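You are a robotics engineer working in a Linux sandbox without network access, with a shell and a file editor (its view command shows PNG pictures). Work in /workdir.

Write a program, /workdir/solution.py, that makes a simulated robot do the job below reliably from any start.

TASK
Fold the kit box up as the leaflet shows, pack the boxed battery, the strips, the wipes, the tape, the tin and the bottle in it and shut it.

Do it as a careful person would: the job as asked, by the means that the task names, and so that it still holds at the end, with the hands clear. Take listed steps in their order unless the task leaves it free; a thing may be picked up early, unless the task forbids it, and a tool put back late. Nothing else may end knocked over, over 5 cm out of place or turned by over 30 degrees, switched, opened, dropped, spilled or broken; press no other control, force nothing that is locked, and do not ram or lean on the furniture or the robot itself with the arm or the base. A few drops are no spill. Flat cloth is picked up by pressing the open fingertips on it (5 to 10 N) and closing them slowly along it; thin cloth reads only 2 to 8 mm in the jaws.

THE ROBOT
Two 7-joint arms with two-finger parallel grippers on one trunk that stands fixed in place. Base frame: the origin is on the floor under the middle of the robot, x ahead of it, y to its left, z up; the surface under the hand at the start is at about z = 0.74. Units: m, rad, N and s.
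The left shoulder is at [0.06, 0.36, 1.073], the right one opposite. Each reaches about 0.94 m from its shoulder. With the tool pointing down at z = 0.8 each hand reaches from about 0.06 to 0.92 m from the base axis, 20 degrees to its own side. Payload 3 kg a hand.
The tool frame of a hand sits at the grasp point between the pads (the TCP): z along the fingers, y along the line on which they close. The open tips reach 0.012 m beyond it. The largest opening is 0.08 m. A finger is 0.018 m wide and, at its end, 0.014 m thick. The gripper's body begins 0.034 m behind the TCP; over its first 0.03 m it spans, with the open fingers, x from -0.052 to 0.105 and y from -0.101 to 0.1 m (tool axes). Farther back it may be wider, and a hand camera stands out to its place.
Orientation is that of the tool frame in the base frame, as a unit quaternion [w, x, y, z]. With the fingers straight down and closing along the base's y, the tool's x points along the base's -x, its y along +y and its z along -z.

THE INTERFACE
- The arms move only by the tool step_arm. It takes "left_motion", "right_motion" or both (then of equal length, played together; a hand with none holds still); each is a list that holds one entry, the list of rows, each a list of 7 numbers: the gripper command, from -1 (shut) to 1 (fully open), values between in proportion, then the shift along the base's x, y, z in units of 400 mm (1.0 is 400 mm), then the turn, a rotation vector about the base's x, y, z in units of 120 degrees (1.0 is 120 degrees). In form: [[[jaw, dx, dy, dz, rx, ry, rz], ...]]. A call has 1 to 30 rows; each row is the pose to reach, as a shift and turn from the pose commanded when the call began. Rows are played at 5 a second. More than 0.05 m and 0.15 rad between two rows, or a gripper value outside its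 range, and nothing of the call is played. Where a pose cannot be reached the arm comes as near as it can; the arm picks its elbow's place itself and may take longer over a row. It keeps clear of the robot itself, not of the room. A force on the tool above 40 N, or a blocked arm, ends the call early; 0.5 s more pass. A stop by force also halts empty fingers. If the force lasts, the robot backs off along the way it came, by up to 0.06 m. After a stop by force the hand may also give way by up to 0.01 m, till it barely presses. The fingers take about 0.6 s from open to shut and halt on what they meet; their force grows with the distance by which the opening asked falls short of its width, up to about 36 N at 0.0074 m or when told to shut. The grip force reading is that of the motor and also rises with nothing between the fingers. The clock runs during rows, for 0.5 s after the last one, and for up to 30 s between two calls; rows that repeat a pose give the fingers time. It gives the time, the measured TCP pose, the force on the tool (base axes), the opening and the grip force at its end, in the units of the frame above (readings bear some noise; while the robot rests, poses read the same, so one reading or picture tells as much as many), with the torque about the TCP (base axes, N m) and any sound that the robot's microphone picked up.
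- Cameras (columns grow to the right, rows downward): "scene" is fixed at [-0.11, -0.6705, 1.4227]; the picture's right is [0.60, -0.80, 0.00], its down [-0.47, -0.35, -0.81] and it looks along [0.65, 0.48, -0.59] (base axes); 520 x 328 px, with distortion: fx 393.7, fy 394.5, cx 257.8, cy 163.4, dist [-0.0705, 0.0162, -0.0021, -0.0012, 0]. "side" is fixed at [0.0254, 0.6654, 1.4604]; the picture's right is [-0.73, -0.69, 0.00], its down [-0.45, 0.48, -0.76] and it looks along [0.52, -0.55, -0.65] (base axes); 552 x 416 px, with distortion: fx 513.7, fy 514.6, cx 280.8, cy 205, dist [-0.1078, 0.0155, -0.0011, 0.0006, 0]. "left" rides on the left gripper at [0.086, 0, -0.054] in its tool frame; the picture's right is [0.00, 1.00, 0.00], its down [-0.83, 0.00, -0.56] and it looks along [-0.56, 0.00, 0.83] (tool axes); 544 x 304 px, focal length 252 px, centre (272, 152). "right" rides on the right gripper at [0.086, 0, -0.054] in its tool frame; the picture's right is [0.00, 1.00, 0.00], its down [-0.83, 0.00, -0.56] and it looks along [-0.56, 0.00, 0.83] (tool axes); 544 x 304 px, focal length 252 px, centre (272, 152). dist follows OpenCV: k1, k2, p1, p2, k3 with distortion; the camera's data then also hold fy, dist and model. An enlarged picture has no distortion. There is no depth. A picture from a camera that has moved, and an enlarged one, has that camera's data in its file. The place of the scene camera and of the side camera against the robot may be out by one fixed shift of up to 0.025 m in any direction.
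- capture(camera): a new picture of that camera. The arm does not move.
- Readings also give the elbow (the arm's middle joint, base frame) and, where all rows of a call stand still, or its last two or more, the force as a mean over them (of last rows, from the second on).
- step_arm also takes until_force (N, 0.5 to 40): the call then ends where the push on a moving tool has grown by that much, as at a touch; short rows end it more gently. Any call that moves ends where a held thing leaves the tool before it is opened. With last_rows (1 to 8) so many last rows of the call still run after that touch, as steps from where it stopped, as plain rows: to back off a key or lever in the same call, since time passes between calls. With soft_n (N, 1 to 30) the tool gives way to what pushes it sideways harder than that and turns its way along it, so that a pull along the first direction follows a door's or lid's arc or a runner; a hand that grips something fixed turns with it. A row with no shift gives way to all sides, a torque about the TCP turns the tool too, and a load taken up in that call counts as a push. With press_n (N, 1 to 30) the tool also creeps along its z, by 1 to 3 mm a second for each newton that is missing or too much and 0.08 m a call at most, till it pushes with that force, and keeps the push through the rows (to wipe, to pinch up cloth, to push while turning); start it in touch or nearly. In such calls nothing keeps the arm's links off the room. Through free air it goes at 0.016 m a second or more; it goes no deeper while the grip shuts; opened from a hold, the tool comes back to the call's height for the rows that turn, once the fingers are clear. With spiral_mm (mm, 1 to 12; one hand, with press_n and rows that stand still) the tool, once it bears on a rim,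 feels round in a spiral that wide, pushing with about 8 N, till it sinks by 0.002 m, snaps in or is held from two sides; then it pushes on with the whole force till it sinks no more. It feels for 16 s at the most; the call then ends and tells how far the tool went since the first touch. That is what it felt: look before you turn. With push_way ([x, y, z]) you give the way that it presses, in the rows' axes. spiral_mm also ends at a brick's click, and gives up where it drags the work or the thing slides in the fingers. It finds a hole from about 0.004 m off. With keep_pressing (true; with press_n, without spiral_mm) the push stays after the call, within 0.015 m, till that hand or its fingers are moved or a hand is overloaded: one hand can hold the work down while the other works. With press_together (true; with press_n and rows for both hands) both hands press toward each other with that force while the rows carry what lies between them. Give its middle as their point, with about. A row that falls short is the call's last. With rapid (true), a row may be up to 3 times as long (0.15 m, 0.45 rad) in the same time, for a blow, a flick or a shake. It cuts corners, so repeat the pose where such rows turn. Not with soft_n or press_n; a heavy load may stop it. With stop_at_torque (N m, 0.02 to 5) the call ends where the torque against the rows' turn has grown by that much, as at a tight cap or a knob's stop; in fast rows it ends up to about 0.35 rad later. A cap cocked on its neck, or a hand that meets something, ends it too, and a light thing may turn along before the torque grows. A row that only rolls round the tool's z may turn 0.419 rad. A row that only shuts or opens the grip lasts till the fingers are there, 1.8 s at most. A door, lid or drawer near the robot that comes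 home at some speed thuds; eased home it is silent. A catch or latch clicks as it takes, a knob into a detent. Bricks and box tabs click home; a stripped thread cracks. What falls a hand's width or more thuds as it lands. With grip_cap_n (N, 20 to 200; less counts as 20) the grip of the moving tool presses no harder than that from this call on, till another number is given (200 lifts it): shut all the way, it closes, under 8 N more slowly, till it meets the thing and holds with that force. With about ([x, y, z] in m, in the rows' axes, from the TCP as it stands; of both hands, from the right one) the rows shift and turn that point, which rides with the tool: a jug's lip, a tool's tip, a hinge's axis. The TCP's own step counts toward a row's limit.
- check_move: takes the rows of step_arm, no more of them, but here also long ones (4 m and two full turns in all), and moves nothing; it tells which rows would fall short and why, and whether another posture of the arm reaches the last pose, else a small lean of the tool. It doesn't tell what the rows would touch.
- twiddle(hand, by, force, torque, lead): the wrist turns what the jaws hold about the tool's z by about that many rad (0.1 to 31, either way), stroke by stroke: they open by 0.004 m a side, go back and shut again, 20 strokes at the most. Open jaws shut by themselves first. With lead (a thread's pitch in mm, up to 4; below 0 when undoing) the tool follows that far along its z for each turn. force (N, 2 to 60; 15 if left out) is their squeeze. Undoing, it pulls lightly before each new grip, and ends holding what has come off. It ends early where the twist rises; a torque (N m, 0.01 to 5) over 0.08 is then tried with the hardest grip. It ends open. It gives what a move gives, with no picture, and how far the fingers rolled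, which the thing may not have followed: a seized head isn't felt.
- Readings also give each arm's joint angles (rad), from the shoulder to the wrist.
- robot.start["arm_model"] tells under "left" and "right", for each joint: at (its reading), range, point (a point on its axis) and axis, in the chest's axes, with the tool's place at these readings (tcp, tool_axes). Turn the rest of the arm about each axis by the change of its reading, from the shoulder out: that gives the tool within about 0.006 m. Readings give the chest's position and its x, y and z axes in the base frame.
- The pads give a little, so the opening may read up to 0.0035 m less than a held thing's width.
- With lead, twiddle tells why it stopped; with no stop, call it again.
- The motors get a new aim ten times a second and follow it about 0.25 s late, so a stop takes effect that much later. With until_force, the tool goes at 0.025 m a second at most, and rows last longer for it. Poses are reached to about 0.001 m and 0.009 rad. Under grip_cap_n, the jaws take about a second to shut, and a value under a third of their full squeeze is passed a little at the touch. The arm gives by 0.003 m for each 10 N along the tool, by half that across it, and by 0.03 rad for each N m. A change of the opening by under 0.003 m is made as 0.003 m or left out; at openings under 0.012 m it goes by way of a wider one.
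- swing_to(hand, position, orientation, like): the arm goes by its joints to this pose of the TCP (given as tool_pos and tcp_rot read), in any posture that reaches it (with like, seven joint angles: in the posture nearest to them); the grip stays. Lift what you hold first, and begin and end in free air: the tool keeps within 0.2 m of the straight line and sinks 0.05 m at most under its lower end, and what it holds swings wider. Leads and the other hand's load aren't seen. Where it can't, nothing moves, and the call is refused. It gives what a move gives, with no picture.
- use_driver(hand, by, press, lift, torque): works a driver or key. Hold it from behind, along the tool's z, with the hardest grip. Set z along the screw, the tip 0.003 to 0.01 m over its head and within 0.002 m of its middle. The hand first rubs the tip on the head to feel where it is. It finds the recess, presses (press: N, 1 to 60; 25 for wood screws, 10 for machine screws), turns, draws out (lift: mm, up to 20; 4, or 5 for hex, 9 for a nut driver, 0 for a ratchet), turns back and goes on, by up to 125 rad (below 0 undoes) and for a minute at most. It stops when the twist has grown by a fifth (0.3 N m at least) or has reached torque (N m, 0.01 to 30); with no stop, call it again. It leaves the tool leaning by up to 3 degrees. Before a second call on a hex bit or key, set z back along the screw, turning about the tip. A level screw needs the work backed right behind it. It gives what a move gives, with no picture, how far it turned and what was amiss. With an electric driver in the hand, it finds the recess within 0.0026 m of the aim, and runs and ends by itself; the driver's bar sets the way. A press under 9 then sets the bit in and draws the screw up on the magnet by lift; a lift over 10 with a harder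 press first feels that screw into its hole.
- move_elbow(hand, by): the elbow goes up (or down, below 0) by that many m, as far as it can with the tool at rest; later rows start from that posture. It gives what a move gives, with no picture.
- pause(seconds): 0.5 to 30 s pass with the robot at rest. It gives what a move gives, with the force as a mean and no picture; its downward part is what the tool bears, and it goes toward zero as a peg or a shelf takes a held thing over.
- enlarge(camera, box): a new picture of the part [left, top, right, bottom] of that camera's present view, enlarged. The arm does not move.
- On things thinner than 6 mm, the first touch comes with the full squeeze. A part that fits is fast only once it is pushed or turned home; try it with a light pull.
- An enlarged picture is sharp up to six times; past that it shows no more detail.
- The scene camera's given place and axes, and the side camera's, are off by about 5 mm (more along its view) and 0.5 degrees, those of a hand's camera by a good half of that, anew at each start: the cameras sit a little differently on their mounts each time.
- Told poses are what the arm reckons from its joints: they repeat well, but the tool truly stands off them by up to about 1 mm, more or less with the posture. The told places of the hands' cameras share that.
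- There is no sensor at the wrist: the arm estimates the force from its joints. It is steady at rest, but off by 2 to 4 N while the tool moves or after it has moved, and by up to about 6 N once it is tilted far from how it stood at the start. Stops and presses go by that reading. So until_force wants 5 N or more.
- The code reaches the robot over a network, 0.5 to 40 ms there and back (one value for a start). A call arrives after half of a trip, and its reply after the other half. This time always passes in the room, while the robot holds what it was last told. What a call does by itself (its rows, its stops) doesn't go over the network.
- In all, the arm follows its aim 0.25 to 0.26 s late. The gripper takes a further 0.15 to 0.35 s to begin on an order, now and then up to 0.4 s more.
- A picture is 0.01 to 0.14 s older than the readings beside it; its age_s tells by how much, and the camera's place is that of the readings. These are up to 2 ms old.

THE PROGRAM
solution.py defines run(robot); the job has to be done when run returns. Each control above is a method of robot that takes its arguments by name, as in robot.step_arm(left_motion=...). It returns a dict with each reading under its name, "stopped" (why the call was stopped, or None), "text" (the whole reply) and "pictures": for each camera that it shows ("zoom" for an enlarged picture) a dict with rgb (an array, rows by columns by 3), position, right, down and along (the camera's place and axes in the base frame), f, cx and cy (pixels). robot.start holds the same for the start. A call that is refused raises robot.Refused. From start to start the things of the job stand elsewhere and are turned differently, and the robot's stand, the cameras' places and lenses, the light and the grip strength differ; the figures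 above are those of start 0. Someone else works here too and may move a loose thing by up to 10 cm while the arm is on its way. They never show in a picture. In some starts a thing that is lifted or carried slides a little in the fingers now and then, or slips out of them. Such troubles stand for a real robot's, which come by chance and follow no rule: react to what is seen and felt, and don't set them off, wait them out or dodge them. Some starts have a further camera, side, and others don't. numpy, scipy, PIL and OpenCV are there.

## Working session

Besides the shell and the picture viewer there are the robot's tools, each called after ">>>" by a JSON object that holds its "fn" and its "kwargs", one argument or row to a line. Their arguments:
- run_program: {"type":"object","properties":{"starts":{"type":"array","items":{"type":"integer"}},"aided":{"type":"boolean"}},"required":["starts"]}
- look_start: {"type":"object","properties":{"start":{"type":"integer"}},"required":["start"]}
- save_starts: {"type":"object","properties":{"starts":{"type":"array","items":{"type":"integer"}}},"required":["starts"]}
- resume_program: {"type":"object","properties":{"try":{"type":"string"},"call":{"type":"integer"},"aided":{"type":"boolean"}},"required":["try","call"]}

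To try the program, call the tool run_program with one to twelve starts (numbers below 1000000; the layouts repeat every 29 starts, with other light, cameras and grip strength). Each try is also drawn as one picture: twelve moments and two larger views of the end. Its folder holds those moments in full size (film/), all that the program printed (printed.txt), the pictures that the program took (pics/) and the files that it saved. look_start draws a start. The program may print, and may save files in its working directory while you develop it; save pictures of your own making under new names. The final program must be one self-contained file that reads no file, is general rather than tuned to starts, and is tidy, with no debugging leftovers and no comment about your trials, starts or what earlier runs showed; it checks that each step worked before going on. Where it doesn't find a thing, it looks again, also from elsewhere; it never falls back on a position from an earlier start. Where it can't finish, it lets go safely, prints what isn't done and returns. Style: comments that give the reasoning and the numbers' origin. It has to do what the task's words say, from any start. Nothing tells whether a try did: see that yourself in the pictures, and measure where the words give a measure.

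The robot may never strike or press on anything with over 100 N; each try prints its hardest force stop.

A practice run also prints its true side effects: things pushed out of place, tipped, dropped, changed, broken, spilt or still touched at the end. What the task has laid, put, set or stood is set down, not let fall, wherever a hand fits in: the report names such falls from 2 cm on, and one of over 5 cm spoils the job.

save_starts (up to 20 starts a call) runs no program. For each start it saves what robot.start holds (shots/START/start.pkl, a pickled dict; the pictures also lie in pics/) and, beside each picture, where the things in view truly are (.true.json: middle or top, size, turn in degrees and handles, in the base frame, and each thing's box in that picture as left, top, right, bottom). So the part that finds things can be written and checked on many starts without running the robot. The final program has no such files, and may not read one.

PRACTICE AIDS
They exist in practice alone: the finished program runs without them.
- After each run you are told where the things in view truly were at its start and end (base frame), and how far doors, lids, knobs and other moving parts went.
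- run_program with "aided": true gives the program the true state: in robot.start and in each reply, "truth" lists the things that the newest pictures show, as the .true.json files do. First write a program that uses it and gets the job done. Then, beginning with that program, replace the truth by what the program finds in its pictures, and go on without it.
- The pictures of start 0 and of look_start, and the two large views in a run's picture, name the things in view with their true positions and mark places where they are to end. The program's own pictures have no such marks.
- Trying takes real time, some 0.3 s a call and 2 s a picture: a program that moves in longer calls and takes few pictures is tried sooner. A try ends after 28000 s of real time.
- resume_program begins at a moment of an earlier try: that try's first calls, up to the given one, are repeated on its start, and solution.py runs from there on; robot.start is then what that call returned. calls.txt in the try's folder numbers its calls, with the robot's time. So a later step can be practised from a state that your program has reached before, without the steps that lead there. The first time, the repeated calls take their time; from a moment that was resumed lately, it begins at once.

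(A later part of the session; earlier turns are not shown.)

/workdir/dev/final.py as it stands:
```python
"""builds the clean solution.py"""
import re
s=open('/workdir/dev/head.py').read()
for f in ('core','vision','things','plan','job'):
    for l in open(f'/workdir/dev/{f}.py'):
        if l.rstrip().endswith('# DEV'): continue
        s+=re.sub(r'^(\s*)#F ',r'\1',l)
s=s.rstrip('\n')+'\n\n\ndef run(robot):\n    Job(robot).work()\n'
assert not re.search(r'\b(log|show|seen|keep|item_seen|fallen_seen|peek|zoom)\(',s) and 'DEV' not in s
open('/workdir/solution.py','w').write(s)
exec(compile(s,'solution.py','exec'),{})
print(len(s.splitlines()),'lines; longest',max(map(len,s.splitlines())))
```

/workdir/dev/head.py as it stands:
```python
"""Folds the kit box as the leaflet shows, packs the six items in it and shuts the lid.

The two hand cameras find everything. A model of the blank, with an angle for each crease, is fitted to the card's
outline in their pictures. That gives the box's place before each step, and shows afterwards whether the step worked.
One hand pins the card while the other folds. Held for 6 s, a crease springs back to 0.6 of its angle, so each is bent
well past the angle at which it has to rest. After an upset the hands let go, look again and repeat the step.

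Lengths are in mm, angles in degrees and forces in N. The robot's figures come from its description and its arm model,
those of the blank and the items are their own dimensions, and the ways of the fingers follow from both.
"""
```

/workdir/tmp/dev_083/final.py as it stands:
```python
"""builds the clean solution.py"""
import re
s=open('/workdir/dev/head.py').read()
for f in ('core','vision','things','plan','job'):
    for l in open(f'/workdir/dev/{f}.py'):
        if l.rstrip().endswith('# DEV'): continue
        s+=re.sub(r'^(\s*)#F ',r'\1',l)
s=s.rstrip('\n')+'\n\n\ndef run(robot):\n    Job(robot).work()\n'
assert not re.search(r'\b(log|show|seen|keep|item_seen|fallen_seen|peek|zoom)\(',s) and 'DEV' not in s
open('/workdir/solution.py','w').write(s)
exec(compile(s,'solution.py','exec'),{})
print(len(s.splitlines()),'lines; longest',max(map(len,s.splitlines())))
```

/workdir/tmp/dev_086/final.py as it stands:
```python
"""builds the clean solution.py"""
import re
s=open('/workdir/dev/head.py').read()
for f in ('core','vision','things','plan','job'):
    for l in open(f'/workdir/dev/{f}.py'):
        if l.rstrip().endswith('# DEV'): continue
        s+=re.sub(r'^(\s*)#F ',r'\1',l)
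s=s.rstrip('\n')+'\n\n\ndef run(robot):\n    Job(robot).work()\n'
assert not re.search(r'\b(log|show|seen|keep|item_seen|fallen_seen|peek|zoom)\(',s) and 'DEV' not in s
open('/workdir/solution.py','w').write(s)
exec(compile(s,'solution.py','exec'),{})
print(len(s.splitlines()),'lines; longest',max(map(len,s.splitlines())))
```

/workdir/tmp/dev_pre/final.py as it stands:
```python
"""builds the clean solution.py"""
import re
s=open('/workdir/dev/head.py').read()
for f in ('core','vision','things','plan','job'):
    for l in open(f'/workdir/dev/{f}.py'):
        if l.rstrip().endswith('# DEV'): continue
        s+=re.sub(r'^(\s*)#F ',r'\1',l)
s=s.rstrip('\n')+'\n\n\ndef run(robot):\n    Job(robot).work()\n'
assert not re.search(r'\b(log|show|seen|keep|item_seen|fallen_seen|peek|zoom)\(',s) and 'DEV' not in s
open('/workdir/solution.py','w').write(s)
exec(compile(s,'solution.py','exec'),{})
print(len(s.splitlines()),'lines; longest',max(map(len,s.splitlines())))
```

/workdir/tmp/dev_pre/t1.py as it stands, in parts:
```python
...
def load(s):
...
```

```bash
cd /workdir; sed -n 420,760p dev/job.py
```

```text
                          for h in [1, 2, 3, 4, 6, 8, *range(10, 74, 3)]])
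        show(self, 'lifted', hand)  # DEV
        arms.pause(3)
        p = self.tip(hand, part)[0]
        arms.move(hand, at(p + [0, -4, 8], R, part), at([0, -235, p[2] + 8], R, part), step=20, free=True, may_stop=True)

    def roll_front(self):
        """Pushes the front wall up, then the wall top and the inner wall over the ears and down into the tray."""
        arms, hand, rest = self.arms, self.F, self.chain()
        start = sum(rest)

        def pushing(slope, inward=0):
            """The leading finger on the inner wall's outside, when that has turned by `slope` in all."""
            # The crease with the longest lever gives first: the front wall until the ears stop it, then the wall top.
            # Till then the other two only spring, by the 8 to 14 degrees that a crease bears without giving.
            load = np.clip((slope - start) / 26, 0, 1)
            top, inner = rest[1] + 11 * load, rest[2] + np.interp(slope, (110, 150), (8, 14)) * load
            # The front wall bends the ears in. Sliding toward the crease, the finger's friction eases that, and beyond
            # 150 degrees it draws the wall back, so that the ears spring out from under the inner wall.
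            front = min(slope - top - inner, np.interp(slope, (150, 172), (92, 86)))
            top = min(slope - front - inner, max(79, top))
            p = on_chain(front, top, slope - front - top, np.interp(slope, (92, 150), (42, 34)) if slope > 90 else 48.3)
            if slope <= 90:
                # Up to the vertical the chain's end rests on the finger's side, above its tip.
                p[1] += inward * np.interp(slope, (start + 15, max(start + 16, 80)), (1, 0))
                p[2] = max(p[2] - np.interp(slope, (30, 70, 90), (14, 12, 6.3)), 2.5)
            # The hand leans in, so that the finger keeps its lever when the inner wall comes down on the ears, and it
            # opens, so that the other finger stays outside the front wall.
            lean, opening = np.interp(slope, (135, 173, 208, 222), (0, 25, 42, 45)), np.interp(slope, (98, 125), (0, 50))
            return self.box.pose(p, attitude(0, lean, 90), TIP - [0, opening / 2 + 13, 0]) + (opening,)

        def straddling(inner, outer, w, lean=0):
            """The two pads at these v, with the inner finger's tip at the height w."""
            return self.box.pose([0, inner, w], attitude(0, lean, 90), TIP - [0, (inner - outer) / 2, 0]) + (inner - outer,)

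        p, R = self.box.unpose(pushing(start)[:2])
        p += 12 * np.array([0, -sin(max(start, 90)), -cos(max(start, 90))])
        self.hold_for(self.B, 0, 260, attitude(0, 12, 90), 15, hand, p, R, pushing(start)[2])
        self.descend(hand, p, R)
        inward = 0
        if start < 60:
            # Friction has to carry the end until the push turns the wall by itself.
            arms.move(hand, pushing(start, -2), step=4)
            arms.press(hand, [arms.aim[hand]] * 5, 7, self.box.way([0, 1, 0]))
            inward = np.clip((arms.aim[hand][0] - pushing(start)[0]) @ self.box.axes[:, 1], -6, 8)
            show(self, f'engaged {inward:.1f}', hand)  # DEV
        slopes = [*np.arange(start, 90, 4), *np.arange(max(start, 94), 222, 4), 222]
        for k in (70, 90, 110, 130, 150):  # DEV
            if [1 for slope in slopes if k - (70 if k == 70 else 20) < slope <= k]:  # DEV
                arms.move(hand, *[pushing(slope, inward) for slope in slopes if k - (70 if k == 70 else 20) < slope <= k], step=8, twist=3)  # DEV
                show(self, f'roll {k}', hand)  # DEV
        #F arms.move(hand, *[pushing(slope, inward) for slope in slopes if slope <= 150], step=8, twist=3)
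        # From here on the push goes down into the table, and the leaning hand needs the holder's room.
        p, R = self.tip(self.B)
        arms.move(self.B, self.box.pose(p + UP * 30, R), self.box.pose(p + [0, 90, 90], R), free=True)
        for k in (168, 186, 204, 222):  # DEV
            arms.move(hand, *[pushing(slope, inward) for slope in slopes if k - 18 < slope <= k], step=8, twist=3)  # DEV
            show(self, f'roll {k}', hand)  # DEV
        #F arms.move(hand, *[pushing(slope) for slope in slopes if slope > 150], step=8, twist=3)
        # The hand rights itself, one finger inside the inner wall and one outside the front wall (v = -90.5). The inner
        # one goes down that wall's slope to where it has the most lever.
        states = ((-64, -114, 37, 28), (-61, -106, 33, 12), (-60, -94, 29), (-60, -92, 22), (-58, -92, 12), (-66, -92, 12))
        arms.move(hand, *[straddling(*state) for state in states], step=2.5, twist=2.5)
        show(self, 'rolled', hand)  # DEV

    def latch_front(self):
        """With both walls pinched, the palm presses the wall top down and rocks; eased, the tabs click into their slots.

        Upright, the two walls are 10 mm thick together, about v = -85.7. The palm lies 46 mm above the fingertips, so it
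        meets the wall top with these 7 mm high; aimed 8 mm lower, it presses with about 27 N.
        """
        arms, at, hand, R, down = self.arms, self.box.pose, self.F, attitude(0), [0, 0, -1]
        for rock, pinch in ((2, 5), (2.5, 5), (3, 1.5), (3, 1.5)):
            # The tabs drag on the floor for the last 20 degrees. Each time the inner finger rises, its friction eases them.
            for _ in range(4):
                arms.move(hand, *[at([0, -85.7, 12], attitude(0, 4 * a, 90)) for a in (1, 1, -1, -1) * 2 + (0, 0)],
                          opening=pinch, step=4, grip_cap_n=200, may_stop=True)
                show(self, 'squeezing', hand)  # DEV
                if arms.opening(hand) < 10.3:
                    break
            arms.move(hand, at([0, -85.7, -1], R), step=1.5, may_stop=True)
            show(self, 'down', hand)  # DEV
            arms.press(hand, [at([0, -85.7, -1], attitude(0, rock * a, 90)) for a in (1, 1, -1, -1) * 3 + (0, 0)],
                       30, down, may_stop=True)
            show(self, 'rocked', hand)  # DEV
            arms.press(hand, [arms.aim[hand]] * 8, 30, down, opening=12, may_stop=True)
            show(self, 'eased', hand)  # DEV
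            arms.move(hand, at([0, -85.7, 12], R), step=4, may_stop=True)
            if arms.clicks >= 2:
                break
        arms.move(hand, opening=70)
        self.lift(hand)

    def fold_front(self):
        """Done when both tabs have clicked and the front wall stays upright, which only tabs in their slots make it do."""
        def lower_than(height):
            return self.chain()[0] < 45 and on_chain(*self.chain(), 48.3)[2] < height

        # On the table the edge meets only the very fingertip and may slip off; it then rests 5 mm up, and a second lift holds.
        for _ in range(2):
            if lower_than(10.5):
                self.raise_front()
                self.inspect(*GUESSES['front'][-2:], dict(front=0, top=0, inner=0))
        if lower_than(8):
            raise Upset('the front wall did not come up')
        if self.chain()[0] < 84:
            self.arms.clicks = 0
            self.roll_front()
        else:
            self.hover({self.F: ((0, -81), attitude(0), 45)})
            self.descend(self.F, [0, -81, 12], attitude(0))
        self.latch_front()
        if self.arms.clicks:
            # The wall top bears on the ears, which draws the sides upright.
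            self.folds.update({'near side': 89, 'far side': 89})
        self.inspect(*GUESSES['front'])
        if self.arms.clicks < 2 or self.folds['front'] < 84:
            raise Upset('the tabs are not in their slots')
        self.folds.update(GUESSES['front'][0])

    def fold_flap(self):
        """The flap is left short of square, at 77 degrees, to bear on the inner wall: its friction keeps the lid shut."""
        if self.folds.get('flap', 0) < 70:
            self.hold_for(self.F, 0, 195, attitude(-90, 25, -90), 27, self.B, (0, 350), attitude(90))
            self.fold_panel('flap', self.B, self.F, (0, 307), np.zeros(3), 41, 90, 132)
            self.expect('flap', 70)

    def fold_wing(self, name):
        """The wings are left beyond square, at 96 degrees, so that they pass inside the side walls."""
        if self.folds.get(name, 0) >= 89:
            return
        # The holder stands at the lid's other side: near its edge, or as far out as it can without bending a wing back.
        if 'near' in name:
            self.hold_for(self.F, -82, 224, attitude(-90, 22, -90), 27, self.B, (156, 248), attitude(90))
            self.fold_panel(name, self.B, self.F, (102, 248), np.array([0, 26, 0]), 41.5, 90, 165)
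        else:
            # With its body along v, the hand stays clear of the leaflet.
            self.hold_for(self.F, 69, 224, attitude(-90, 22, -90), 27, self.B, (-153, 276), attitude(0))
            self.fold_panel(name, self.B, self.F, (-102, 248), np.array([0, 26, 0]), 41.5, 0, 165, 20)
        self.expect(name, 89)

    def on_lid(self, back, lid, R):
        """The finger's edge on the lid's outside, 16 mm from its end; while the lid is low, that end rests on the finger."""
        slope, low = back + lid, back + lid < 90
        p = [0, 89, 1.5] + 50 * along(back) + (168 if low else 152) * along(slope) + 1.5 * along(slope - 90)
        return self.box.pose(p, R, TIP - [9, 0, np.interp(slope, (10, 25), (9, 16)) * low])

    def tuck_back_ears(self):
        """An ear that rests short of square overhangs the back wall's crease and jams it. A push gets it farther than a pinch."""
        for su in (1, -1):
            def behind(a, off=0, w=30):
                p = [su * 106.5, 85.7, w] + turn(UP, su * a) @ [su * (1.5 + off), 42, 0]
                return self.box.pose(p, attitude(90, np.interp(a, (90, 140), (0, 14)), 90), TIP + [-9, 13 * su, 0])

            p, R = self.box.unpose(behind(88, 8))
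            self.hover({self.B: (p, R, 0)})
            self.descend(self.B, p, R)
            angles = np.linspace(88, 158, 10)
            self.arms.move(self.B, *[behind(a) for a in angles])
            show(self, 'tucked ear', self.B, self.F)  # DEV
            self.arms.pause(6)
            self.arms.move(self.B, *[behind(a) for a in angles[-2::-2]], behind(88, 4), behind(88, 4, 70))
            show(self, 'left ear', self.B, self.F)  # DEV
        self.folds.update({'near back ear': 95, 'far back ear': 95})

    def raise_lid(self, start):
        """Lifts the flat lid by its flap, far enough for its end to rest with room for a finger under it."""
        arms, hand, flap = self.arms, self.B, self.folds['flap']

        def grip(a):
            """The flap's middle, 218 mm from the back wall's crease, with that at the angle a."""
            return ([0, 89, 1.5] + turn([1, 0, 0], a) @ [0, 218 + 20 * cos(flap), 20 * sin(flap)],
                    turn([1, 0, 0], flap - 90 + min(a, 52)) @ attitude(0))

        self.hover({hand: (*grip(start), 40)})
        self.descend(hand, *grip(start))
        arms.move(hand, opening=0, grip_cap_n=20)
        show(self, 'pinched', hand, self.F)  # DEV
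        if arms.opening(hand) < 1.2:
            raise Upset('the flap is not between the fingers')
        arms.move(hand, *[self.box.pose(*grip(a)) for a in np.linspace(start, 63, 21)[1:]])
        arms.pause(6)
        arms.move(hand, *[self.box.pose(*grip(a)) for a in range(60, 23, -3)])
        arms.move(hand, opening=50)
        p, R = self.tip(hand)
        arms.move(hand, self.box.pose(p - R[:, 2] * 45, R))
        show(self, 'clear', hand)  # DEV

    def fold_back(self):
        """Raises the back wall against the ears. The lid's weight takes it down to about 30 degrees again."""
        arms, F, B = self.arms, self.F, self.B

        def lifting(slope):
            """The lid's own crease springs by 8 to 12 degrees. Leaning back, the finger reaches under the lid's end."""
            lid = np.interp(slope, (10, 35, 88, 102), (0, 8, 8, 12))
            return self.on_lid(slope - lid, lid, attitude(90, np.interp(slope, (10, 25, 90), (33, 43, 0)), 90))

        # The empty tray would tip, so F holds it by the front wall.
        start = self.folds.get('back', 0) + self.folds.get('lid', 0)
        self.hover({F: ((0, -85.7), attitude(0), 40), B: ((50, 160), attitude(0), 0)})
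        self.check()
        self.descend(F, [0, -85.7, 30], attitude(0))
        arms.move(F, opening=0, grip_cap_n=20)
        if self.folds['far back ear'] < 95 and start < 20:
            self.tuck_back_ears()
        if start < 14:
            self.raise_lid(start)
        # The finger has to begin under the lid's end: higher up it would push on the flap and buckle the lid.
        start = max(10, start - 8)
        p, R = self.box.unpose(lifting(start))
        self.hover({B: (p + [0, 30, 0], R, 0)}, 160)
        self.descend(B, p + [0, 30, 0], R)
        show(self, 'under', B)  # DEV
        arms.move(B, *[lifting(slope) for slope in np.linspace(start, 88, 9)], lifting(102), step=10)
        show(self, 'up', B)  # DEV
        arms.pause(2)
        arms.move(B, *[lifting(slope) for slope in (88, 75, 60, 48)], step=20)
        p, R = self.tip(B)
        arms.move(B, self.box.pose(p + [0, 40, 0], R))
        arms.move(F, opening=50)
        self.folds.update(GUESSES['back'][0])
        self.inspect(*GUESSES['back'])
        # A back wall that jams halfway rests near 14 degrees, and the lid's crease has given instead. After two attempts
        # that will do for packing, as the wall is pushed up by itself when the box is shut.
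        if self.folds['back'] + (self.folds['lid'] if self.attempt > 1 else 0) < 20:
            raise Upset('the back wall did not come up')

    def push_back_up(self):
        """The wings pass over the ears only while the back wall is upright, so B pushes that up by itself and stays there."""
        arms, F, B, R, toe = self.arms, self.F, self.B, attitude(-90, 45, -90), TIP - [9, 0, 0]
        # The finger lifts the lid's end until the back wall is steep, and then slides down to that wall.
        back, lid = self.folds['back'], self.folds['lid'] + 4
        way = [self.on_lid(slope - lid, lid, attitude(90, 40, 90)) for slope in np.arange(max(back + lid - 14, 12), 90, 7)]
        way += [self.behind_back(a, max(33, 50 * sin(a) - 8)) for a in np.linspace(max(back - 8, 82 - lid), 90, 8)]
        p, Q = self.box.unpose(way[0])
        # The elbows have to pass over the shoulders. Left to themselves they may go round, which winds joint 1 up to its end.
        for hand, v, facing in ((F, -110, R), (B, p[1] + 30, Q)):
            pose = eased(hand, *self.box.pose([0, v, max(260, self.top() + 40)], facing), 20)
            arms.swing(hand, pose, like=(0, 0, 0, 2.5, 0.9, 1.0, -2.2))
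        self.hover({F: ((0, -110), R, 0), B: (p + [0, 30, 0], Q, 0)}, max(220, self.top() + 30))
        self.check()
        # F is a stop before the front wall, or B's push would slide the box.
        self.descend(F, [0, -100, 45], R, toe)
        arms.move(F, self.box.pose([0, -91, 45], R, toe), step=3)
        self.descend(B, p + [0, 30, 0], Q)
        arms.move(B, *way[:-8], way[-8], step=11)  # DEV
        show(self, 'slid down', B, F)  # DEV
        arms.move(B, *way[-7:], step=11)  # DEV
        #F arms.move(B, *way, step=11)
        show(self, 'upright', B, F)  # DEV

    def behind_back(self, back, w, camera=90, lean=40):
        """A corner of the shut fingers against the back wall, at the height w: turning about it doesn't drag the box."""
        # Leaning over the box, the finger has to stand off, as it then meets the wall's top.
        off = 45 * cos(back) + (52 - w) * max(sin(-lean), 0)
        return self.box.pose([0, 90.5 + off, w], attitude(camera, lean, 90), TIP + [-9, 13, 0])

    def shut(self):
        """B brings the lid over and holds it; F tucks the flap in behind the inner wall and presses the lid home."""
        self.push_back_up()
        arms, at, F, B = self.arms, self.box.pose, self.F, self.B
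        toe, heel, flap = TIP - [9, 0, 0], TIP + [9, 0, 0], min(self.folds['flap'], 80)

        def tucking(lid, flap, off=0):
            """F's fingertips on the flap's outside, 26 mm from its crease, with the back wall upright."""
            p = [0, 89, 51.5] + 168 * along(90 + lid) + 26 * along(90 + lid + flap) + (1.5 + off) * along(lid + flap)
            return at(p, attitude(-90, 25, -90), toe)

        # B's fingers stay behind the wall, as the stop for F's push, while its palm turns over the lid and brings it down.
        # The palm's end, 101 mm out and 46 up, holds the lid at 72 degrees, with the flap's edge just above the front wall.
        arms.move(B, *[self.behind_back(90, 42, 90 - 15 * k, 40 - 2 * k) for k in range(7)], twist=4)
        show(self, 'turned', B, F)  # DEV
        arms.move(B, *[self.behind_back(90, w, 0, lean) for w, lean in ((42, 20), (39, 10), (36, -4))], twist=3, step=3)
        show(self, 'palm', B, F)  # DEV
        # Bent to 106 degrees, the flap's edge has passed over the wall top; 5 more degrees of the lid catch it behind that.
        arms.move(F, at([0, -115, 48], attitude(-90, 45, -90), toe), tucking(72, flap, 30), step=15)
        arms.move(F, tucking(72, flap, 5), step=8)
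        states = ((72, flap), (72, max(flap, 85)), (72, 95), (73, 106), (75, 106), (77.5, 104))
        arms.move(F, *[tucking(*state) for state in states], step=2)
        show(self, 'tucked', F, B)  # DEV
        # The palm follows, so that the lid can't spring up while F goes round to its top and presses it down to the walls.
        arms.move(B, self.behind_back(90, 36, 0, -12.5), twist=2)
        show(self, 'follow', B, F)  # DEV
        p, R = self.tip(F)
        arms.move(F, at(p + [0, -20, 4], R), step=5)
        R = attitude(-90, 33, -90)
        arms.move(F, at(p + [0, -20, 45], R), at([0, -62, 98], R, heel), step=15)
        show(self, 'off flap', F, B)  # DEV
        arms.move(F, *[at([0, -66, w], R, heel) for w in (80, 52)], step=2.5)
        show(self, 'pressed', F, B)  # DEV
        arms.pause(5)
        p, Q = self.tip(B)
        arms.move(B, at(p + [0, 8, 45], Q), at(p + [0, 80, 100], Q), step=20)
        arms.move(F, at([0, -66, 62], R, heel), step=3)
        self.folds.update(GUESSES['lid'][0])
        # The lid is given time to spring open before it is believed to be shut.
        self.stand_back()
        arms.pause(5)
        if not self.is_shut():
            raise Upset('the lid has not stayed shut')

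    def is_shut(self):
        """Within 2 degrees of level, the lid's end is less than 6 mm up and the flap is well inside."""
        slope, likeness = lid_slope(self.inspect(*GUESSES['lid']), self.box)
        log('lid slope', slope, round(likeness, 2))  # DEV
        return likeness > 0.8 and slope > 178


# ---------------------------------------------------------------- carrying and packing

# Where each item goes (u, v, heading of its length): one layer, with 6 mm around it and the fingers as it is set
# down in this order, and clear of where the wings and the flap come in.
SLOTS = {'battery': (-40, -26, 0), 'strips': (-5, 40, 90), 'wipes': (50, 5, 0),
         'tape': (53, -47, 90), 'tin': (54, 54, 90), 'bottle': (-60, 40, 90)}
# The fingertips take an item 7 mm above its foot, which puts the pads on the middle of its sides.
GRIP_HEIGHT = 7.0
# `rise` is the fingertips' height over the item's middle. A plain grasp is upright and across the item's width.
Grasp = collections.namedtuple('Grasp', 'cost hand R rise width opening plain')
# What is merely awkward costs up to about 30; what is out of reach, or would make the hand meet something, 60 or more.
TOO_DEAR = 55


class Packer(Bench):
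    """Moves the box and the items. The items' places, and the hands' on the way, are in the base frame."""

    def make_room(self):
        """Slides the box to where the hands reach it and clear the leaflet; items that lie in the way go aside first."""
        to_fold = [name for name in STEPS if name not in self.done]
        for _ in range(6):
            goal, blocked = plan_place(self.box, self.folds, to_fold, self.leaflet, self.edge, self.span, self.loose(),
                                       self.misses)
            if to_fold[0] == 'back':
                # What the raised lid would put out of reach has to go aside now.
                raised = box_points(self.box, {**self.folds, 'back': 33})
                blocked += [name for name, spot in self.loose().items() if self.choose_grasp(name, spot, raised).cost > TOO_DEAR]
            log('plan', goal.origin[:2].round(), round(goal.yaw), blocked)  # DEV
            if blocked:
                self.put_aside(blocked[0], goal)
            elif goal is not self.box:
                self.slide(goal)
            else:
```

```bash
cd /workdir; sed -n 760,1200p dev/job.py
```

```text
            else:
                return
            self.inspect()

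    def slide(self, goal):
        """The table grips the card better than the fingers do, so the box is led by its near side, at 30 mm/s."""
        arms, hand, R = self.arms, self.B, turn([0, 1, 0], 6) @ attitude(90)
        # The grip is level with the middle of the weight. Once the lid is raised, it also has to clear that and the items.
        p = np.array([109, -15, 32] if 'back' in self.folds else [109, 50, 22])
        self.park(self.F)
        self.hover({hand: (p, R, 50)})
        self.check()
        self.descend(hand, p, R)
        arms.move(hand, opening=0, grip_cap_n=30)
        show(self, 'pinched', hand)  # DEV
        if not 1.2 < arms.opening(hand) < 12:
            raise Upset('the side wall is not between the fingers')
        places = slide_way(self.box, goal, 7)
        try:
            arms.move(hand, *[place.pose(p + UP, R) for place in places], step=6, twist=2, carrying=True)
        finally:
            self.settle(min(places, key=lambda place: np.linalg.norm(place.pose(p, R)[0] - arms.pose(hand)[0])))
        show(self, 'slid', hand)  # DEV
        arms.move(hand, opening=40)

    def obstacles(self, but, card=None):
        """Points on everything but that item; `card` stands for the box's, if it is thought of as lying otherwise."""
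        others = [item_points(name, spot) for name, spot in self.items.items() if name != but]
        return np.vstack([box_points(self.box, self.folds) if card is None else card, self.clutter, *others])

    def strain(self, hand, tips, R, opening, points):
        """What a pose costs for being near the end of the arm's reach, or near the points or the leaflet."""
        pose, blocks = (tips - R @ TIP, R), hand_blocks(opening)
        reach, least = stretch(hand, pose)
        cost = 60 * (abs(wrist_roll(hand, pose)) > 160 or not least - 35 < reach < REACH + 5)
        cost += max(0, reach - REACH + 20, least - reach) / 4
        # The fingers may graze, as they feel their way down; the body has to keep 6 mm off.
        gap = min(gap_to(points, pose, blocks[:-4]) + 3, gap_to(points, pose, blocks[-4:]) - 3,
                  self.leaflet.gap(hand_corners(tips, R)).min() - 5)
        return cost + 100 * (gap < 3) + max(0, 14 - gap) / 4

    @staticmethod
    def pinches(name, axes):
        """The ways to pinch an item: the camera's heading, the width, and how far its faces are out of line.

        Up to the 29 degrees that friction bears, an item turns into line as the fingers shut.
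        """
        length, width, height, _ = ITEMS[name]
        ways = [] if name in ROUND else [(1, width, (0, 16, -16))]
        if axes[2, 2] < 0.6:
            ways.append((2, height, (0,)))
        if name in ('wipes', 'strips'):
            # Only these are short enough for the jaws.
            ways.append((0, length, (0,)))
        sides = [(bearing(axes[:, k]) + a + skew, size, np.hypot(skew, np.arcsin(axes[2, k] * 0.999) / DEG))
                 for k, size, skews in ways for a in (90, 270) for skew in skews]
        if name in ROUND:
            sides += [(a, width, abs(np.arcsin(heading(a + 90) @ axes[:, 2] * 0.999)) / DEG) for a in range(0, 360, 15)]
        return sides

    def choose_grasp(self, name, spot, card=None):
        """The plainest grip that the arm reaches and that keeps the hand off the box, the leaflet and the other things.

        Best is upright, with the camera toward the robot and 11 mm to spare on each side of the item.
        """
        _, width, height, _ = ITEMS[name]
        hand, points, grasps, best = nearest_hand(spot.middle), self.obstacles(name, card), [], None
        points = points[np.linalg.norm((points - spot.middle)[:, :2], axis=1) < 260]
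        leans = [(0, 0), (15, 0), (-15, 0), (28, 0), (-28, 0)] + ([] if spot.tilt is None else [(12, 90), (12, -90)])
        for (camera, across, skew), (lean, aside), spare, shallow in itertools.product(
                self.pinches(name, item_axes(spot)), leans, (22, 10, 5), (0, 5)):
            cost = abs(wrap(camera - 180)) / 120 + 3 * (lean != 0) + abs(lean) / 15 + 4 * (across != width) + skew / 3
            cost += 60 * (skew > 38) + {22: 0, 10: 1, 5: 4}[spare] + shallow / 2 + 4 * (aside != 0)
            opening = min(across + spare + skew / 2, 80)
            # Leaning, the fingers' lowest corner has to stay off the ground.
            corner = max((opening / 2 + 14) * sin(lean) - 5, 0) if aside else 9 * abs(sin(lean))
            grasps.append(Grasp(cost, hand, attitude(camera, lean, camera + aside), GRIP_HEIGHT - height / 2 + corner + shallow,
                                across, opening, lean == 0 and across == width))
        for grasp in sorted(grasps, key=lambda g: g.cost):
            if best and grasp.cost >= best.cost:
                break
            cost = grasp.cost + self.strain(hand, spot.middle + UP * grasp.rise, grasp.R, grasp.opening, points)
            if not best or cost < best.cost:
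                best = grasp._replace(cost=cost)
        return best

    def travel(self, hand, p, R, opening=None):
        """Brings the fingertips to p, everywhere as low as is clear by 8 mm: what slips then doesn't fall far."""
        arms, name, (q, Q) = self.arms, self.held.get(hand), self.arms.aim[hand]
        q, points, opening = q + Q @ TIP, self.obstacles(name), arms.jaw[hand] if opening is None else opening
        blocks, lowest = hand_blocks(arms.opening(hand) if name else 80), 70
        if name:
            # A flat item hangs 10 mm below the fingertips at most, a tilted one 30.
            flat = self.items[name].tilt is None
            x, y, low = (ITEMS[name][0] / 2 + 3, arms.opening(hand) / 2 + 3, 10) if flat else (55, 36, 30)
            blocks, lowest = np.vstack([blocks, (-x, x, -y, y, TIP[2] + low)]), 35 + low
        corners, line = np.array([q, p]), self.box.local(np.linspace(q, p, 30))
        if name and self.folds.get('back', 0) > 10 and (abs(line[:, :2] - (0, 200)) < (130, 80)).all(1).any():
            # Down the middle of the raised lid, a thing that slips slides between the ears into the tray.
            corners = np.array([q, *[self.box.point([0, np.clip(v, 100, 300), 0]) for v in line[[0, -1], 1]], p])
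        gone = np.r_[0, np.cumsum(np.linalg.norm(np.diff(corners[:, :2], axis=0), axis=1) + 1e-6)]
        turns = [Q] + [row[1] for row in arms.route(hand, [(p - R @ TIP, R)], step=25 * np.linalg.norm(p - q) / gone[-1] + 1)]
        tips = np.column_stack([np.interp(np.linspace(0, gone[-1], len(turns)), gone, values) for values in corners.T])
        for tip, T in zip(tips, turns):
            for z in TABLE + np.arange(lowest, 330, 8):
                tip[2] = z
                if gap_to(points, (tip - T @ TIP, T), blocks) > 8 and self.leaflet.gap(hand_corners(tip, T)).min() > 8:
                    break
        # Each row also clears what its neighbours have to, and the way rises and falls by 30 mm a row at most.
        tips[[0, -1], 2] = np.maximum(tips[[0, -1], 2], (q[2] - 30, p[2]))
        apart = abs(np.subtract.outer(*[np.arange(len(tips))] * 2))
        tips[:, 2] = (tips[:, 2] - 30 * np.maximum(apart - 1, 0)).max(1)
        # The arm follows late and would cut the corner, so it stays for a row before it goes down.
        down = [(tip, R) for tip in np.linspace(tips[-1], p, 2 + int((tips[-1, 2] - p[2]) / 15))]
        arms.go({hand: [(tip - T @ TIP, T, opening) for tip, T in [*zip(tips, turns), *down]]}, carrying=bool(name))

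    def park(self, hand):
        """Out of the other hand's way, with the tray in view."""
        (p, R), y = self.tip(hand), SHOULDERS[hand][1]
        goal = np.array([max(380, self.box.origin[0] - 100), y + 40 * np.sign(y), TABLE + 290])
        if np.linalg.norm(self.arms.aim[hand][0] - goal) > 30:
            self.arms.go({hand: [self.box.pose([p[0], p[1], max(p[2], self.top() + 40)], R), (goal, attitude(180, 12, 0))]})
            self.arms.unwind(hand)

    def seek(self, name):
        """Looks for an item that isn't where it was: from above the box, then all over the table."""
        self.stand_back()
        if not self.find_items([self.view(hand) for hand in HANDS], [name], 200):
            return True
        return any(not self.find_items(self.look_round(stations), [name])
                   for stations in (SURVEY[:2], SURVEY[2:] + SURVEY[:1], SECOND_LOOK + SURVEY[:1]))

    def approach(self, name):
        """Goes to just above the item and answers with the grasp, once a look from there has confirmed it."""
        for _ in range(5):
            spot = self.items[name]
            grasp = self.choose_grasp(name, spot)
            log('grasp', name, spot.middle.round(), round(spot.yaw), f'cost {grasp.cost:.1f}', grasp.hand, round(bearing(grasp.R[:, 0])), round(grasp.opening), round(grasp.rise, 1), grasp.plain)  # DEV
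            if grasp.cost > TOO_DEAR:
                raise Upset(f'there is no room to take the {name}')
            self.park(other(grasp.hand))
            self.travel(grasp.hand, spot.middle + UP * 61, grasp.R, grasp.opening)
            if spot.tilt is not None:
                return grasp
            # It may have been moved by up to 100 mm while the hand was on its way.
            view = self.view(grasp.hand)
            spots = [s for s in find_item(view, name, spot.middle[2] - ITEMS[name][2] / 2, spot.middle, 130) if s.score > 0.6]
            item_seen(self, name, spots, view)  # DEV
            if spots:
                self.items[name] = found = min(spots, key=lambda s: np.linalg.norm(s.middle - spot.middle))
                spin = 0 if name in ROUND else wrap(found.yaw - spot.yaw, 180)
                if np.linalg.norm(found.middle - spot.middle) < 10 and abs(spin) < 10:
                    return grasp._replace(R=turn(UP, spin) @ grasp.R)
            elif name in self.dropped:
                # It may lie upside down; its shape has just been seen there.
                return grasp
            elif not self.seek(name):
                break
        raise Upset(f'no picture from close by shows the {name}')

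    def pick(self, name):
        arms, grasp = self.arms, self.approach(name)
        hand, R, spot = grasp.hand, grasp.R, self.items[name]
        # A fallen item's pose is less sure, and it may be caught askew.
        tcp, unsure = spot.middle + UP * grasp.rise - R @ TIP, 0 if spot.tilt is None else 5
        arms.move(hand, (tcp + UP * 45, R), (tcp + UP * (22 + 3 * unsure), R), step=15)
        if not self.lower(hand, tcp, R, 2 + unsure):
            raise Upset(f'a finger met something beside the {name}')
        # The lightest grip spares the cartons. It and the pads give, so the opening reads a little under the width.
        arms.move(hand, opening=0, grip_cap_n=20)
        show(self, 'gripped', hand)  # DEV
        if not -6 < arms.opening(hand) - grasp.width < 3 + unsure:
            raise Upset(f'the fingers have missed the {name}')
        self.held[hand] = name
        arms.move(hand, (tcp + UP * 20, R), step=10, carrying=True)
        return grasp

    def lower(self, hand, tcp, R, slack=2.0):
        """Feels down to this pose; answers whether it came within `slack` of it before it met something."""
        for _ in range(3):
            before = self.arms.pose(hand)[0][2]
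            if self.arms.move(hand, (tcp, R), step=5, until_force=8, may_stop=True, carrying=hand in self.held):
                return True
            if 'left the tool' in self.arms.last['stopped']:
                raise Upset('the fingers have lost their load')
            # The force reading is off by up to 4 N in a move, so a stop is believed only if the next one comes at once.
            if before - self.arms.pose(hand)[0][2] < 1 and self.arms.force(hand)[2] > 8:
                break
        return self.arms.pose(hand)[0][2] - tcp[2] < slack

    def set_down(self, name, grasp, middle, R, spare):
        """Sets the held item down with its middle at this place, and opens the fingers by `spare`."""
        arms, hand, tilted, anyhow = self.arms, grasp.hand, self.items[name].tilt is not None, self.attempt > 2
        tcp = middle + UP * grasp.rise - R @ TIP
        # The way ends with the item's foot 6 mm above its neighbours' tops, unless it hangs askew or may come to lie on them.
        self.travel(hand, tcp + R @ TIP + UP * (62 if tilted or anyhow else 26), R)
        if not arms.holds(hand):
            raise Upset(f'the {name} slipped from the fingers')
        # An item that has slid in the fingers lands up to 13 mm early. If its place is taken again and again, it goes on
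        # top of what lies there: the box has room for two layers.
        if not self.lower(hand, tcp, R, 35 if tilted else 24 if anyhow else 14):
            raise Upset(f'something is in the way under the {name}')
        show(self, 'set', hand)  # DEV
        short = UP * max(arms.pose(hand)[0][2] - tcp[2], 0)
        middle, tcp = middle + short * (short[2] > 14), tcp + short
        arms.move(hand, opening=min(grasp.width + spare, 80))
        del self.held[hand]
        self.items[name] = Spot(middle, bearing(R[:, 0]) + 90 * (grasp.width != ITEMS[name][1]), 1)
        arms.move(hand, (tcp + UP * 25, R), step=8)
        arms.go({hand: [(tcp + UP * 75, R)]})

    def free_place(self, name, goal):
        """The nearest spot where an item is out of the way of the box, as that goes to its goal, and easy to take again."""
        spot, (length, _, height, _) = self.items[name], ITEMS[name]
        grasp = self.choose_grasp(name, spot)
        places = block(np.arange(self.edge[0] + 60, 820, 15), np.arange(self.span[1] + 15, self.span[0] - 15, -15),
                       (TABLE + height / 2,))
        places = places[(np.linalg.norm(places[:, :2] - SHOULDERS[grasp.hand], axis=1) < REACH) & (self.leaflet.gap(places) > 40)]
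        floor = Floor({**self.folds, 'back': 0, 'lid': 0}, [n for n in STEPS if n not in self.done])
        others = np.vstack([self.clutter, *[item_points(n, s) for n, s in self.items.items() if n != name]])
        # It keeps 15 mm from the box, and from other things the 25 that a finger needs.
        room = [floor.gap(stage.local(places)) - 15 for stage in slide_way(self.box, goal, 5)]
        room.append(np.linalg.norm(places[:, None, :2] - others[None, :, :2], axis=2).min(1) - 25)
        costs = np.linalg.norm(places - spot.middle, axis=1) / 100 + 2 * np.maximum(length / 2 - np.min(room, 0), 0)
        beside = Floor(self.folds).gap(self.box.local(places))
        if 'front' in self.done:
            # In the shadow of a wall the item would be hard to make out.
            costs += np.maximum(length / 2 + 60 - beside, 0) / 25
        if not grasp.plain:
            # The hand won't stand as it does when it takes the item again, so its body needs room all round.
            costs += np.maximum(115 - np.minimum(beside, self.leaflet.gap(places)), 0) / 5
        least, best, raised = TOO_DEAR, None, box_points(self.box, {**self.folds, 'back': max(33, self.folds.get('back', 0))})
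        for k in np.argsort(costs)[:250]:
            if costs[k] >= least - 0.5:
                break
            for yaw in (0,) if name in ROUND else (0, 90):
                cost = costs[k] + self.choose_grasp(name, Spot(places[k], yaw, 1), raised).cost
                if cost < least:
                    least, best = cost, Spot(places[k], yaw, 1)
        return best

    def put_aside(self, name, goal):
        """Moves an item to a free place on the table, and lays it flat there if it is tilted."""
        spot, place = self.items[name], self.free_place(name, goal)
        if place is None:
            self.misses.append(goal.origin)
            raise Upset(f'there is no room to put the {name} aside')
        log('aside', name, place.middle, place.yaw)  # DEV
        grasp = self.pick(name)
        camera = bearing(self.choose_grasp(name, place).R[:, 0])
        if grasp.width != ITEMS[name][1]:
            camera += 90 if camera % 360 < 180 else -90
        R, across = grasp.R, grasp.R[:, 1]
        if spot.tilt is not None and grasp.width != ITEMS[name][2]:
            # The hand leans to level the item, by no more than keeps its camera above the other items.
            mine, its = [np.arctan2(np.cross(UP, way) @ across, way[2]) / DEG for way in (-R[:, 2], item_axes(spot)[:, 2])]
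            R = turn(across, np.clip(mine - its, -20, 20) - mine) @ R
        self.set_down(name, grasp, place.middle, turn(UP, camera - bearing(R[:, 0])) @ R, 14)

    def look_at(self, near):
        """Pictures of this place from four sides, spread over the wrist's range, and from as low as is clear."""
        hand, views = nearest_hand(near), []
        cameras = -wrist_roll(hand, (near, attitude(0))) + np.array([-125, -42, 42, 125])
        for height in (max(self.top() + 40, 170), 280):
            # The camera looks back under the hand by 34 degrees, whose tangent is 0.67.
            places = near[:2] - SHOULDERS[hand] + [heading(a)[:2] * (0.67 * height - 40) for a in cameras]
            places = SHOULDERS[hand] + places / np.maximum(np.linalg.norm(places, axis=1, keepdims=True) / (REACH - 20), 1)
            stations = [(np.r_[p, TABLE + height], attitude(a)) for p, a in zip(places, cameras)]
            if all(self.leaflet.gap(hand_corners(*station)).min() > 30 for station in stations):
                break
        self.park(other(hand))
        q, Q = self.arms.aim[hand]
        self.arms.go({hand: [(np.r_[q[:2], max(q[2], TABLE + height + 12)], Q)]})
        for p, R in stations if self.arms.rolled(hand) < 0 else stations[::-1]:
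            self.arms.go({hand: [(p - R @ TIP, R, 0)]})
            views.append(self.view(hand))
        return views

    def locate(self, name):
        """Looks at the place where an item was lost, and again if it shows up elsewhere. It may have moved packed ones."""
        for _ in range(4):
            near = self.items[name].middle
            views = self.look_at(near)
            self.find_items(views, [packed for packed in self.done if packed in ITEMS], 40)
            others = {n: spot for n, spot in self.items.items() if n != name and n not in self.dropped}
            spot = find_fallen(views, name, near, solids(self.box, self.folds), others, self.could_lie)
            fallen_seen(self, name, spot)  # DEV
            self.park(nearest_hand(near))
            # A poor match is believed only if the item isn't seen anywhere else, and the sooner if it has stayed in place.
            if (not spot or spot.score < 0.55) and self.seek(name):
                continue
            if not spot or spot.score < (0.3 if np.linalg.norm((spot.middle - near)[:2]) < 15 else 0.45):
                break
            self.items[name] = spot
            if np.linalg.norm((spot.middle - near)[:2]) < 70:
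                return spot
        raise Upset(f'no picture from close by shows the {name}')

    def uncover(self, name):
        """Slides the box away from an item under its lid or against a wall, if that helps. The flat blank took that room."""
        spot = self.items[name]
        u, v, _ = self.box.local(spot.middle)
        way = np.array([-np.sign(u), 0, 0] if abs(u) > 125 and v > -89 else [0, -np.sign(v), 0])
        for far in np.arange(30, 211 if way[1] < 0 else 71, 20):
            place = Frame(*self.box.point(way * far)[:2], self.box.yaw, self.box.mirror)
            if self.choose_grasp(name, spot._replace(tilt=None), box_points(place, self.folds)).cost < 12:
                log('  uncover', way * far)  # DEV
                self.slide(place)
                self.inspect(*GUESSES['back'] if 'back' in self.folds else ())
                return True
        return False

    def drag(self, name):
        """A fingertip on its top draws an item to where it can be taken; one that stands on edge tips over."""
        spot, (length, width, height, _) = self.items[name], ITEMS[name]
        hand, axes, points = nearest_hand(spot.middle), item_axes(spot), self.obstacles(name)
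        half = np.min(np.array([length, width, height]) / 2 / np.maximum(abs(axes[2]), 0.01))
        top, on_edge = spot.middle + UP * half, axes[2, 2] < 0.6
        own = np.array([[-length / 2, length / 2, -width / 2, width / 2, height / 2 - 4]]) * (0.85 if name in ROUND else 1)

        def cost(shift):
            moved = spot._replace(middle=spot.middle + shift - UP * (half - height / 2), tilt=None if on_edge else spot.tilt)
            jammed = max(0, -gap_to(points, (moved.middle, attitude(spot.yaw)), own))
            return np.linalg.norm(shift) / 10 + (200 + jammed if jammed > 3 else self.choose_grasp(name, moved).cost)

        if on_edge:
            shift = min([heading(bearing(axes[:, 2])) * far for far in (35, -35)], key=cost)
        else:
            shift = min([heading(a) * far for a in range(0, 360, 30) for far in (5, 10, 20, 35)], key=cost)
        strain, R = min(((max(self.strain(hand, p, attitude(a), 0, points) for p in (top, top + shift)), attitude(a))
                         for a in range(0, 360, 30)), key=lambda s: s[0])
        log('  drag', (shift @ self.box.axes).round(), round(cost(shift)), 'strain', round(strain), on_edge)  # DEV
        if strain > TOO_DEAR:
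            raise Upset(f'there is no room to get at the {name}')
        self.travel(hand, top + UP * 50, R, 0)
        self.arms.move(hand, (top + UP * 15 - R @ TIP, R), step=10)
        self.lower(hand, top - UP * 6 - R @ TIP, R)
        show(self, 'on top', hand)  # DEV
        self.arms.move(hand, (self.arms.aim[hand][0] + shift - UP * 2, R), step=4, may_stop=True)
        show(self, 'dragged', hand)  # DEV
        self.lift(hand)

    def recover(self, name):
        """Works on a fallen item until it lies flat on the table, to be taken and set down like any other."""
        for _ in range(6):
            spot = self.locate(name)
            flat = Spot(np.r_[spot.middle[:2], TABLE + ITEMS[name][2] / 2], spot.yaw, spot.score)
            free, level = self.choose_grasp(name, spot).cost < TOO_DEAR, spot.tilt[2, 2]
            outside = (abs(self.box.local(spot.middle)[:2] - (0, 30)) > (106, 120)).any() and spot.middle[2] < TABLE + 36
            room = Floor(self.folds).gap(self.box.local(spot.middle))
            if outside and not free and self.uncover(name):
                continue
            if not free or level < 0.6 and room > 30:
                self.drag(name)
            elif level < cos(20) or spot.middle[2] > flat.middle[2] + 7 or room < 10 or self.choose_grasp(name, flat).cost > 30:
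                # It is tilted, lies on something, or is hemmed in.
                self.put_aside(name, self.box)
            else:
                self.items[name] = flat
                return
        raise Upset(f'the {name} cannot be taken up again')

    def in_place(self, name):
        """Within the room that the other items leave it; after three attempts, anywhere clear of the wings and the flap."""
        spot, (u, v, yaw) = self.items[name], SLOTS[name]
        if self.attempt > 2:
            return (abs(self.box.local(item_points(name, spot)) - (0, 4, 0)) < (95, 82, 48)).all()
        askew = 0 if name in ROUND else abs(wrap(spot.yaw - self.box.yaw - yaw, 180))
        return np.linalg.norm(self.box.local(spot.middle)[:2] - (u, v)) < 8 and askew < 8

    def pack(self, name):
        """Takes an item to its place in the tray, and looks whether it lies there."""
        if name not in self.items:
            if not self.seek(name):
                raise Upset(f'no picture shows the {name}')
            self.clutter = away_from(self.clutter, name, self.items[name])
        grasp = self.choose_grasp(name, self.items[name])
        if self.in_place(name) or grasp.cost > TOO_DEAR and self.in_tray(name):
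            return
        # The tray has room only for a plain grasp, so an item that allows none is first put where it does.
        if not grasp.plain:
            self.put_aside(name, self.box)
        grasp = self.pick(name)
        if not grasp.plain:
            raise Upset(f'the grip on the {name} is too awkward for the tray')
        if not self.in_tray(name):
            self.check(other(grasp.hand))
        (u, v, yaw), half, card = SLOTS[name], ITEMS[name][2] / 2, box_points(self.box, self.folds)
        # Of the two ways round, the hand takes the one that its wrist has room for and that keeps its camera off the lid.
        _, R = min([self.box.pose([u, v, CARD + GRIP_HEIGHT], attitude(camera)) for camera in {yaw, -yaw}],
                   key=lambda pose: abs(wrist_roll(grasp.hand, pose)) + 140 * (gap_to(card, pose, hand_blocks(0)[-4:]) < 3))
        middle = self.box.point([u, v, CARD + half])
        self.set_down(name, grasp, middle, R, 5)
        self.dropped.discard(name)
        view = self.view(grasp.hand)
        spots = [s for s in find_item(view, name, self.items[name].middle[2] - half, middle, 20) if s.score > 0.55]
        item_seen(self, name, spots, view)  # DEV
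        if spots:
            self.items[name] = spots[0]
        if not self.in_place(name):
            raise Upset(f'the {name} did not come to lie in place')

    def count_items(self):
        """A last look into the tray. What isn't seen there is sought on the table, and has to be packed again."""
        views = self.inspect()
        for name in ITEMS:
            near = self.items[name].middle
            spots = [s for view in views for s in find_item(view, name, TABLE + CARD, near, 20) if s.score > 0.4]
            log('count', name, [round(s.score, 2) for s in spots])  # DEV
            if not spots:
                self.seek(name)
            if not self.in_tray(name):
                self.done.remove(name)


# ---------------------------------------------------------------- the whole job

class Job(Folder, Packer):
    """Goes through the steps, and after an upset brings the hands and what is known back to where a step can begin."""

    def let_go(self):
        """Sets down what a hand still holds, notes what it has lost, and takes both hands clear."""
        arms = self.arms
        for hand in HANDS:
            arms.aim[hand] = arms.pose(hand)
            name = self.held.get(hand)
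            if name and arms.holds(hand):
                p, R = self.items[name].middle + UP * (GRIP_HEIGHT - ITEMS[name][2] / 2), arms.pose(hand)[1]
                self.travel(hand, p + UP * 65, R)
                self.lower(hand, p + UP * 9 * abs(R[2, 0]) - R @ TIP, R)
            elif name:
                self.items[name] = Spot(np.r_[arms.pose(hand)[0][:2], TABLE + 10], 0, 0)
                self.dropped.add(name)
            if arms.jaw[hand] < arms.opening(hand) - 0.7:
                # The fingers stand wider than they are told to, so they hold something.
                arms.move(hand, opening=min(arms.opening(hand) + (10 if name else 30), 80), may_stop=True)
            self.held.pop(hand, None)
        # The arm that reaches farther lies over the other one, so it rises first.
        for hand in sorted(HANDS, key=lambda h: -arms.pose(h)[0][0]):
            # A wrist at the end of its range rolls back on the way, or it could follow no move at all.
            (p, R), back = arms.pose(hand), np.clip(arms.rolled(hand), -138, 138) - arms.rolled(hand)
```

```bash
cd /workdir; sed -n 1200,1400p dev/job.py; python3 - <<'E'
import pickle,numpy as np
run='086_start1135'
a=pickle.load(open(f'tmp/calls_ref_{run}.pkl','rb')); b=pickle.load(open(f'tmp/calls_new_{run}.pkl','rb'))
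for k in (245,246):
    for c in (a,b):
        v=[x for x in c[k][1] if not isinstance(x,str)][1:]
        print(k,np.round(np.array(v).reshape(-1,7)[:,4:]*120,3).tolist())
E
```

```text
            (p, R), back = arms.pose(hand), np.clip(arms.rolled(hand), -138, 138) - arms.rolled(hand)
            with contextlib.suppress(Upset):
                arms.move(hand, *[(p + UP * 30 * k, turn(UP, back * k) @ R) for k in (1 / 3, 1)],
                          step=8, free=True, may_stop=True)
        for hand in HANDS:
            # With its first joint at the end (2.86 rad), an arm rises as far as it can and then swings clear by its joints.
            if abs(arms.joints(hand)[0]) > 2.75:
                p, R = arms.aim[hand]
                with contextlib.suppress(Upset):
                    arms.move(hand, (np.r_[p[:2], max(p[2], TABLE + 300)], R), step=20)
                arms.swing(hand, (np.array([440, 0.7 * SHOULDERS[hand][1], TABLE + 330]), attitude(180)))

    def take_stock(self, name):
        """Looks at what has come of the last attempt at this step, and takes up what has fallen."""
        if name in PANELS and name not in GUESSES:
            self.measure(name)
        elif name != 'lid':
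            # A thing that has fallen on the lid may have knocked it down.
            self.inspect(*GUESSES.get('back' if name in ITEMS else name, ()))
        for fallen in sorted(self.dropped):
            # In the last attempt, what lies in the tray may stay as it has fallen.
            if self.attempt < 5 or not self.in_tray(fallen):
                self.recover(fallen)

    def step(self, name):
        if name == 'survey':
            return self.survey()
        if self.attempt:
            if name == 'lid' and self.is_shut():
                return
            self.take_stock(name)
        if name in ITEMS and self.folds['back'] + self.folds['lid'] < 20:
            self.done.remove('back')
            raise Upset('the back wall has been knocked down')
        # From one item to the next the box stays where it is.
        if name not in ITEMS or name == 'battery' or self.attempt:
            self.make_room()
        if name in ITEMS:
            self.pack(name)
        elif name.startswith(('near', 'far')):
            {'side': self.fold_side, 'ear': self.fold_ear, 'wing': self.fold_wing}[name.split()[-1]](name)
        else:
            {'front': self.fold_front, 'flap': self.fold_flap, 'back': self.fold_back, 'count': self.count_items,
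             'lid': self.shut}[name]()

    def work(self):
        """Goes through the steps in their order, with six attempts at each."""
        attempts = collections.Counter()
        while len(self.done) < len(STEPS):
            name = next(name for name in STEPS if name not in self.done)
            self.attempt = attempts[name]
            attempts[name] += 1
            try:
                log(f'==== {name} #{self.robot.n} t={self.arms.last["clock"]:.0f}')  # DEV
                if self.attempt:
                    self.let_go()
                self.step(name)
                self.done.append(name)
                self.misses, self.arms.cramped = [], 0
            except Exception as why:
                # A refused call, or a picture that nothing can be made of, is dealt with like any other upset.
                log('!!!! UPSET', repr(why)[:110], [f.name for f in traceback.extract_tb(why.__traceback__)[2:]])  # DEV
                #F print(f'{name}, attempt {self.attempt + 1}: {why}')
                if 'out of reach' in str(why) and name in PANELS:
                    self.misses.append(self.box.origin)
                if self.attempt >= 5:
                    return self.give_up()
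        print('The box is folded, packed and shut.')

    def give_up(self):
            self.let_go()
            self.arms.go({hand: [(np.r_[p[:2], max(p[2], TABLE + 260)], R)] for hand, (p, R) in self.arms.aim.items()})
        print('Not done:', ', '.join(name for name in STEPS if name not in self.done))
245 [[-1.997, 0.107, 0.0], [-3.994, 0.215, 0.0], [-3.994, 0.215, 0.0], [0.0, 0.0, 0.0], [3.994, -0.215, 0.0], [3.994, -0.215, 0.0], [0.0, 0.0, 0.0], [-3.994, 0.215, 0.0], [-3.994, 0.215, 0.0], [0.0, 0.0, 0.0], [3.994, -0.215, 0.0], [3.994, -0.215, 0.0], [0.0, 0.0, 0.0], [0.0, 0.0, 0.0]]
245 [[-1.997, 0.107, 0.0], [-3.994, 0.215, 0.0], [-3.994, 0.215, 0.0], [3.994, -0.215, 0.0], [3.994, -0.215, 0.0], [-3.994, 0.215, 0.0], [-3.994, 0.215, 0.0], [3.994, -0.215, 0.0], [3.994, -0.215, 0.0], [0.0, 0.0, 0.0], [0.0, 0.0, 0.0]]
246 [[-3.994, 0.215, 0.0], [-3.994, 0.215, 0.0], [0.0, 0.0, 0.0], [3.994, -0.215, 0.0], [3.994, -0.215, 0.0], [0.0, 0.0, 0.0], [-3.994, 0.215, 0.0], [-3.994, 0.215, 0.0], [0.0, 0.0, 0.0], [3.994, -0.215, 0.0], [3.994, -0.215, 0.0], [0.0, 0.0, 0.0], [0.0, 0.0, 0.0]]
246 [[-3.994, 0.215, 0.0], [-3.994, 0.215, 0.0], [3.994, -0.215, 0.0], [3.994, -0.215, 0.0], [-3.994, 0.215, 0.0], [-3.994, 0.215, 0.0], [3.994, -0.215, 0.0], [3.994, -0.215, 0.0], [0.0, 0.0, 0.0], [0.0, 0.0, 0.0]]
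```

```bash
cd /workdir; python3 dev/final.py; cp solution.py dev/solution_089.py; grep -n -i -E "trial|start [0-9]|earlier|run [0-9]|practice|debug|tuned" solution.py
```

```text
2248 lines; longest 130
```

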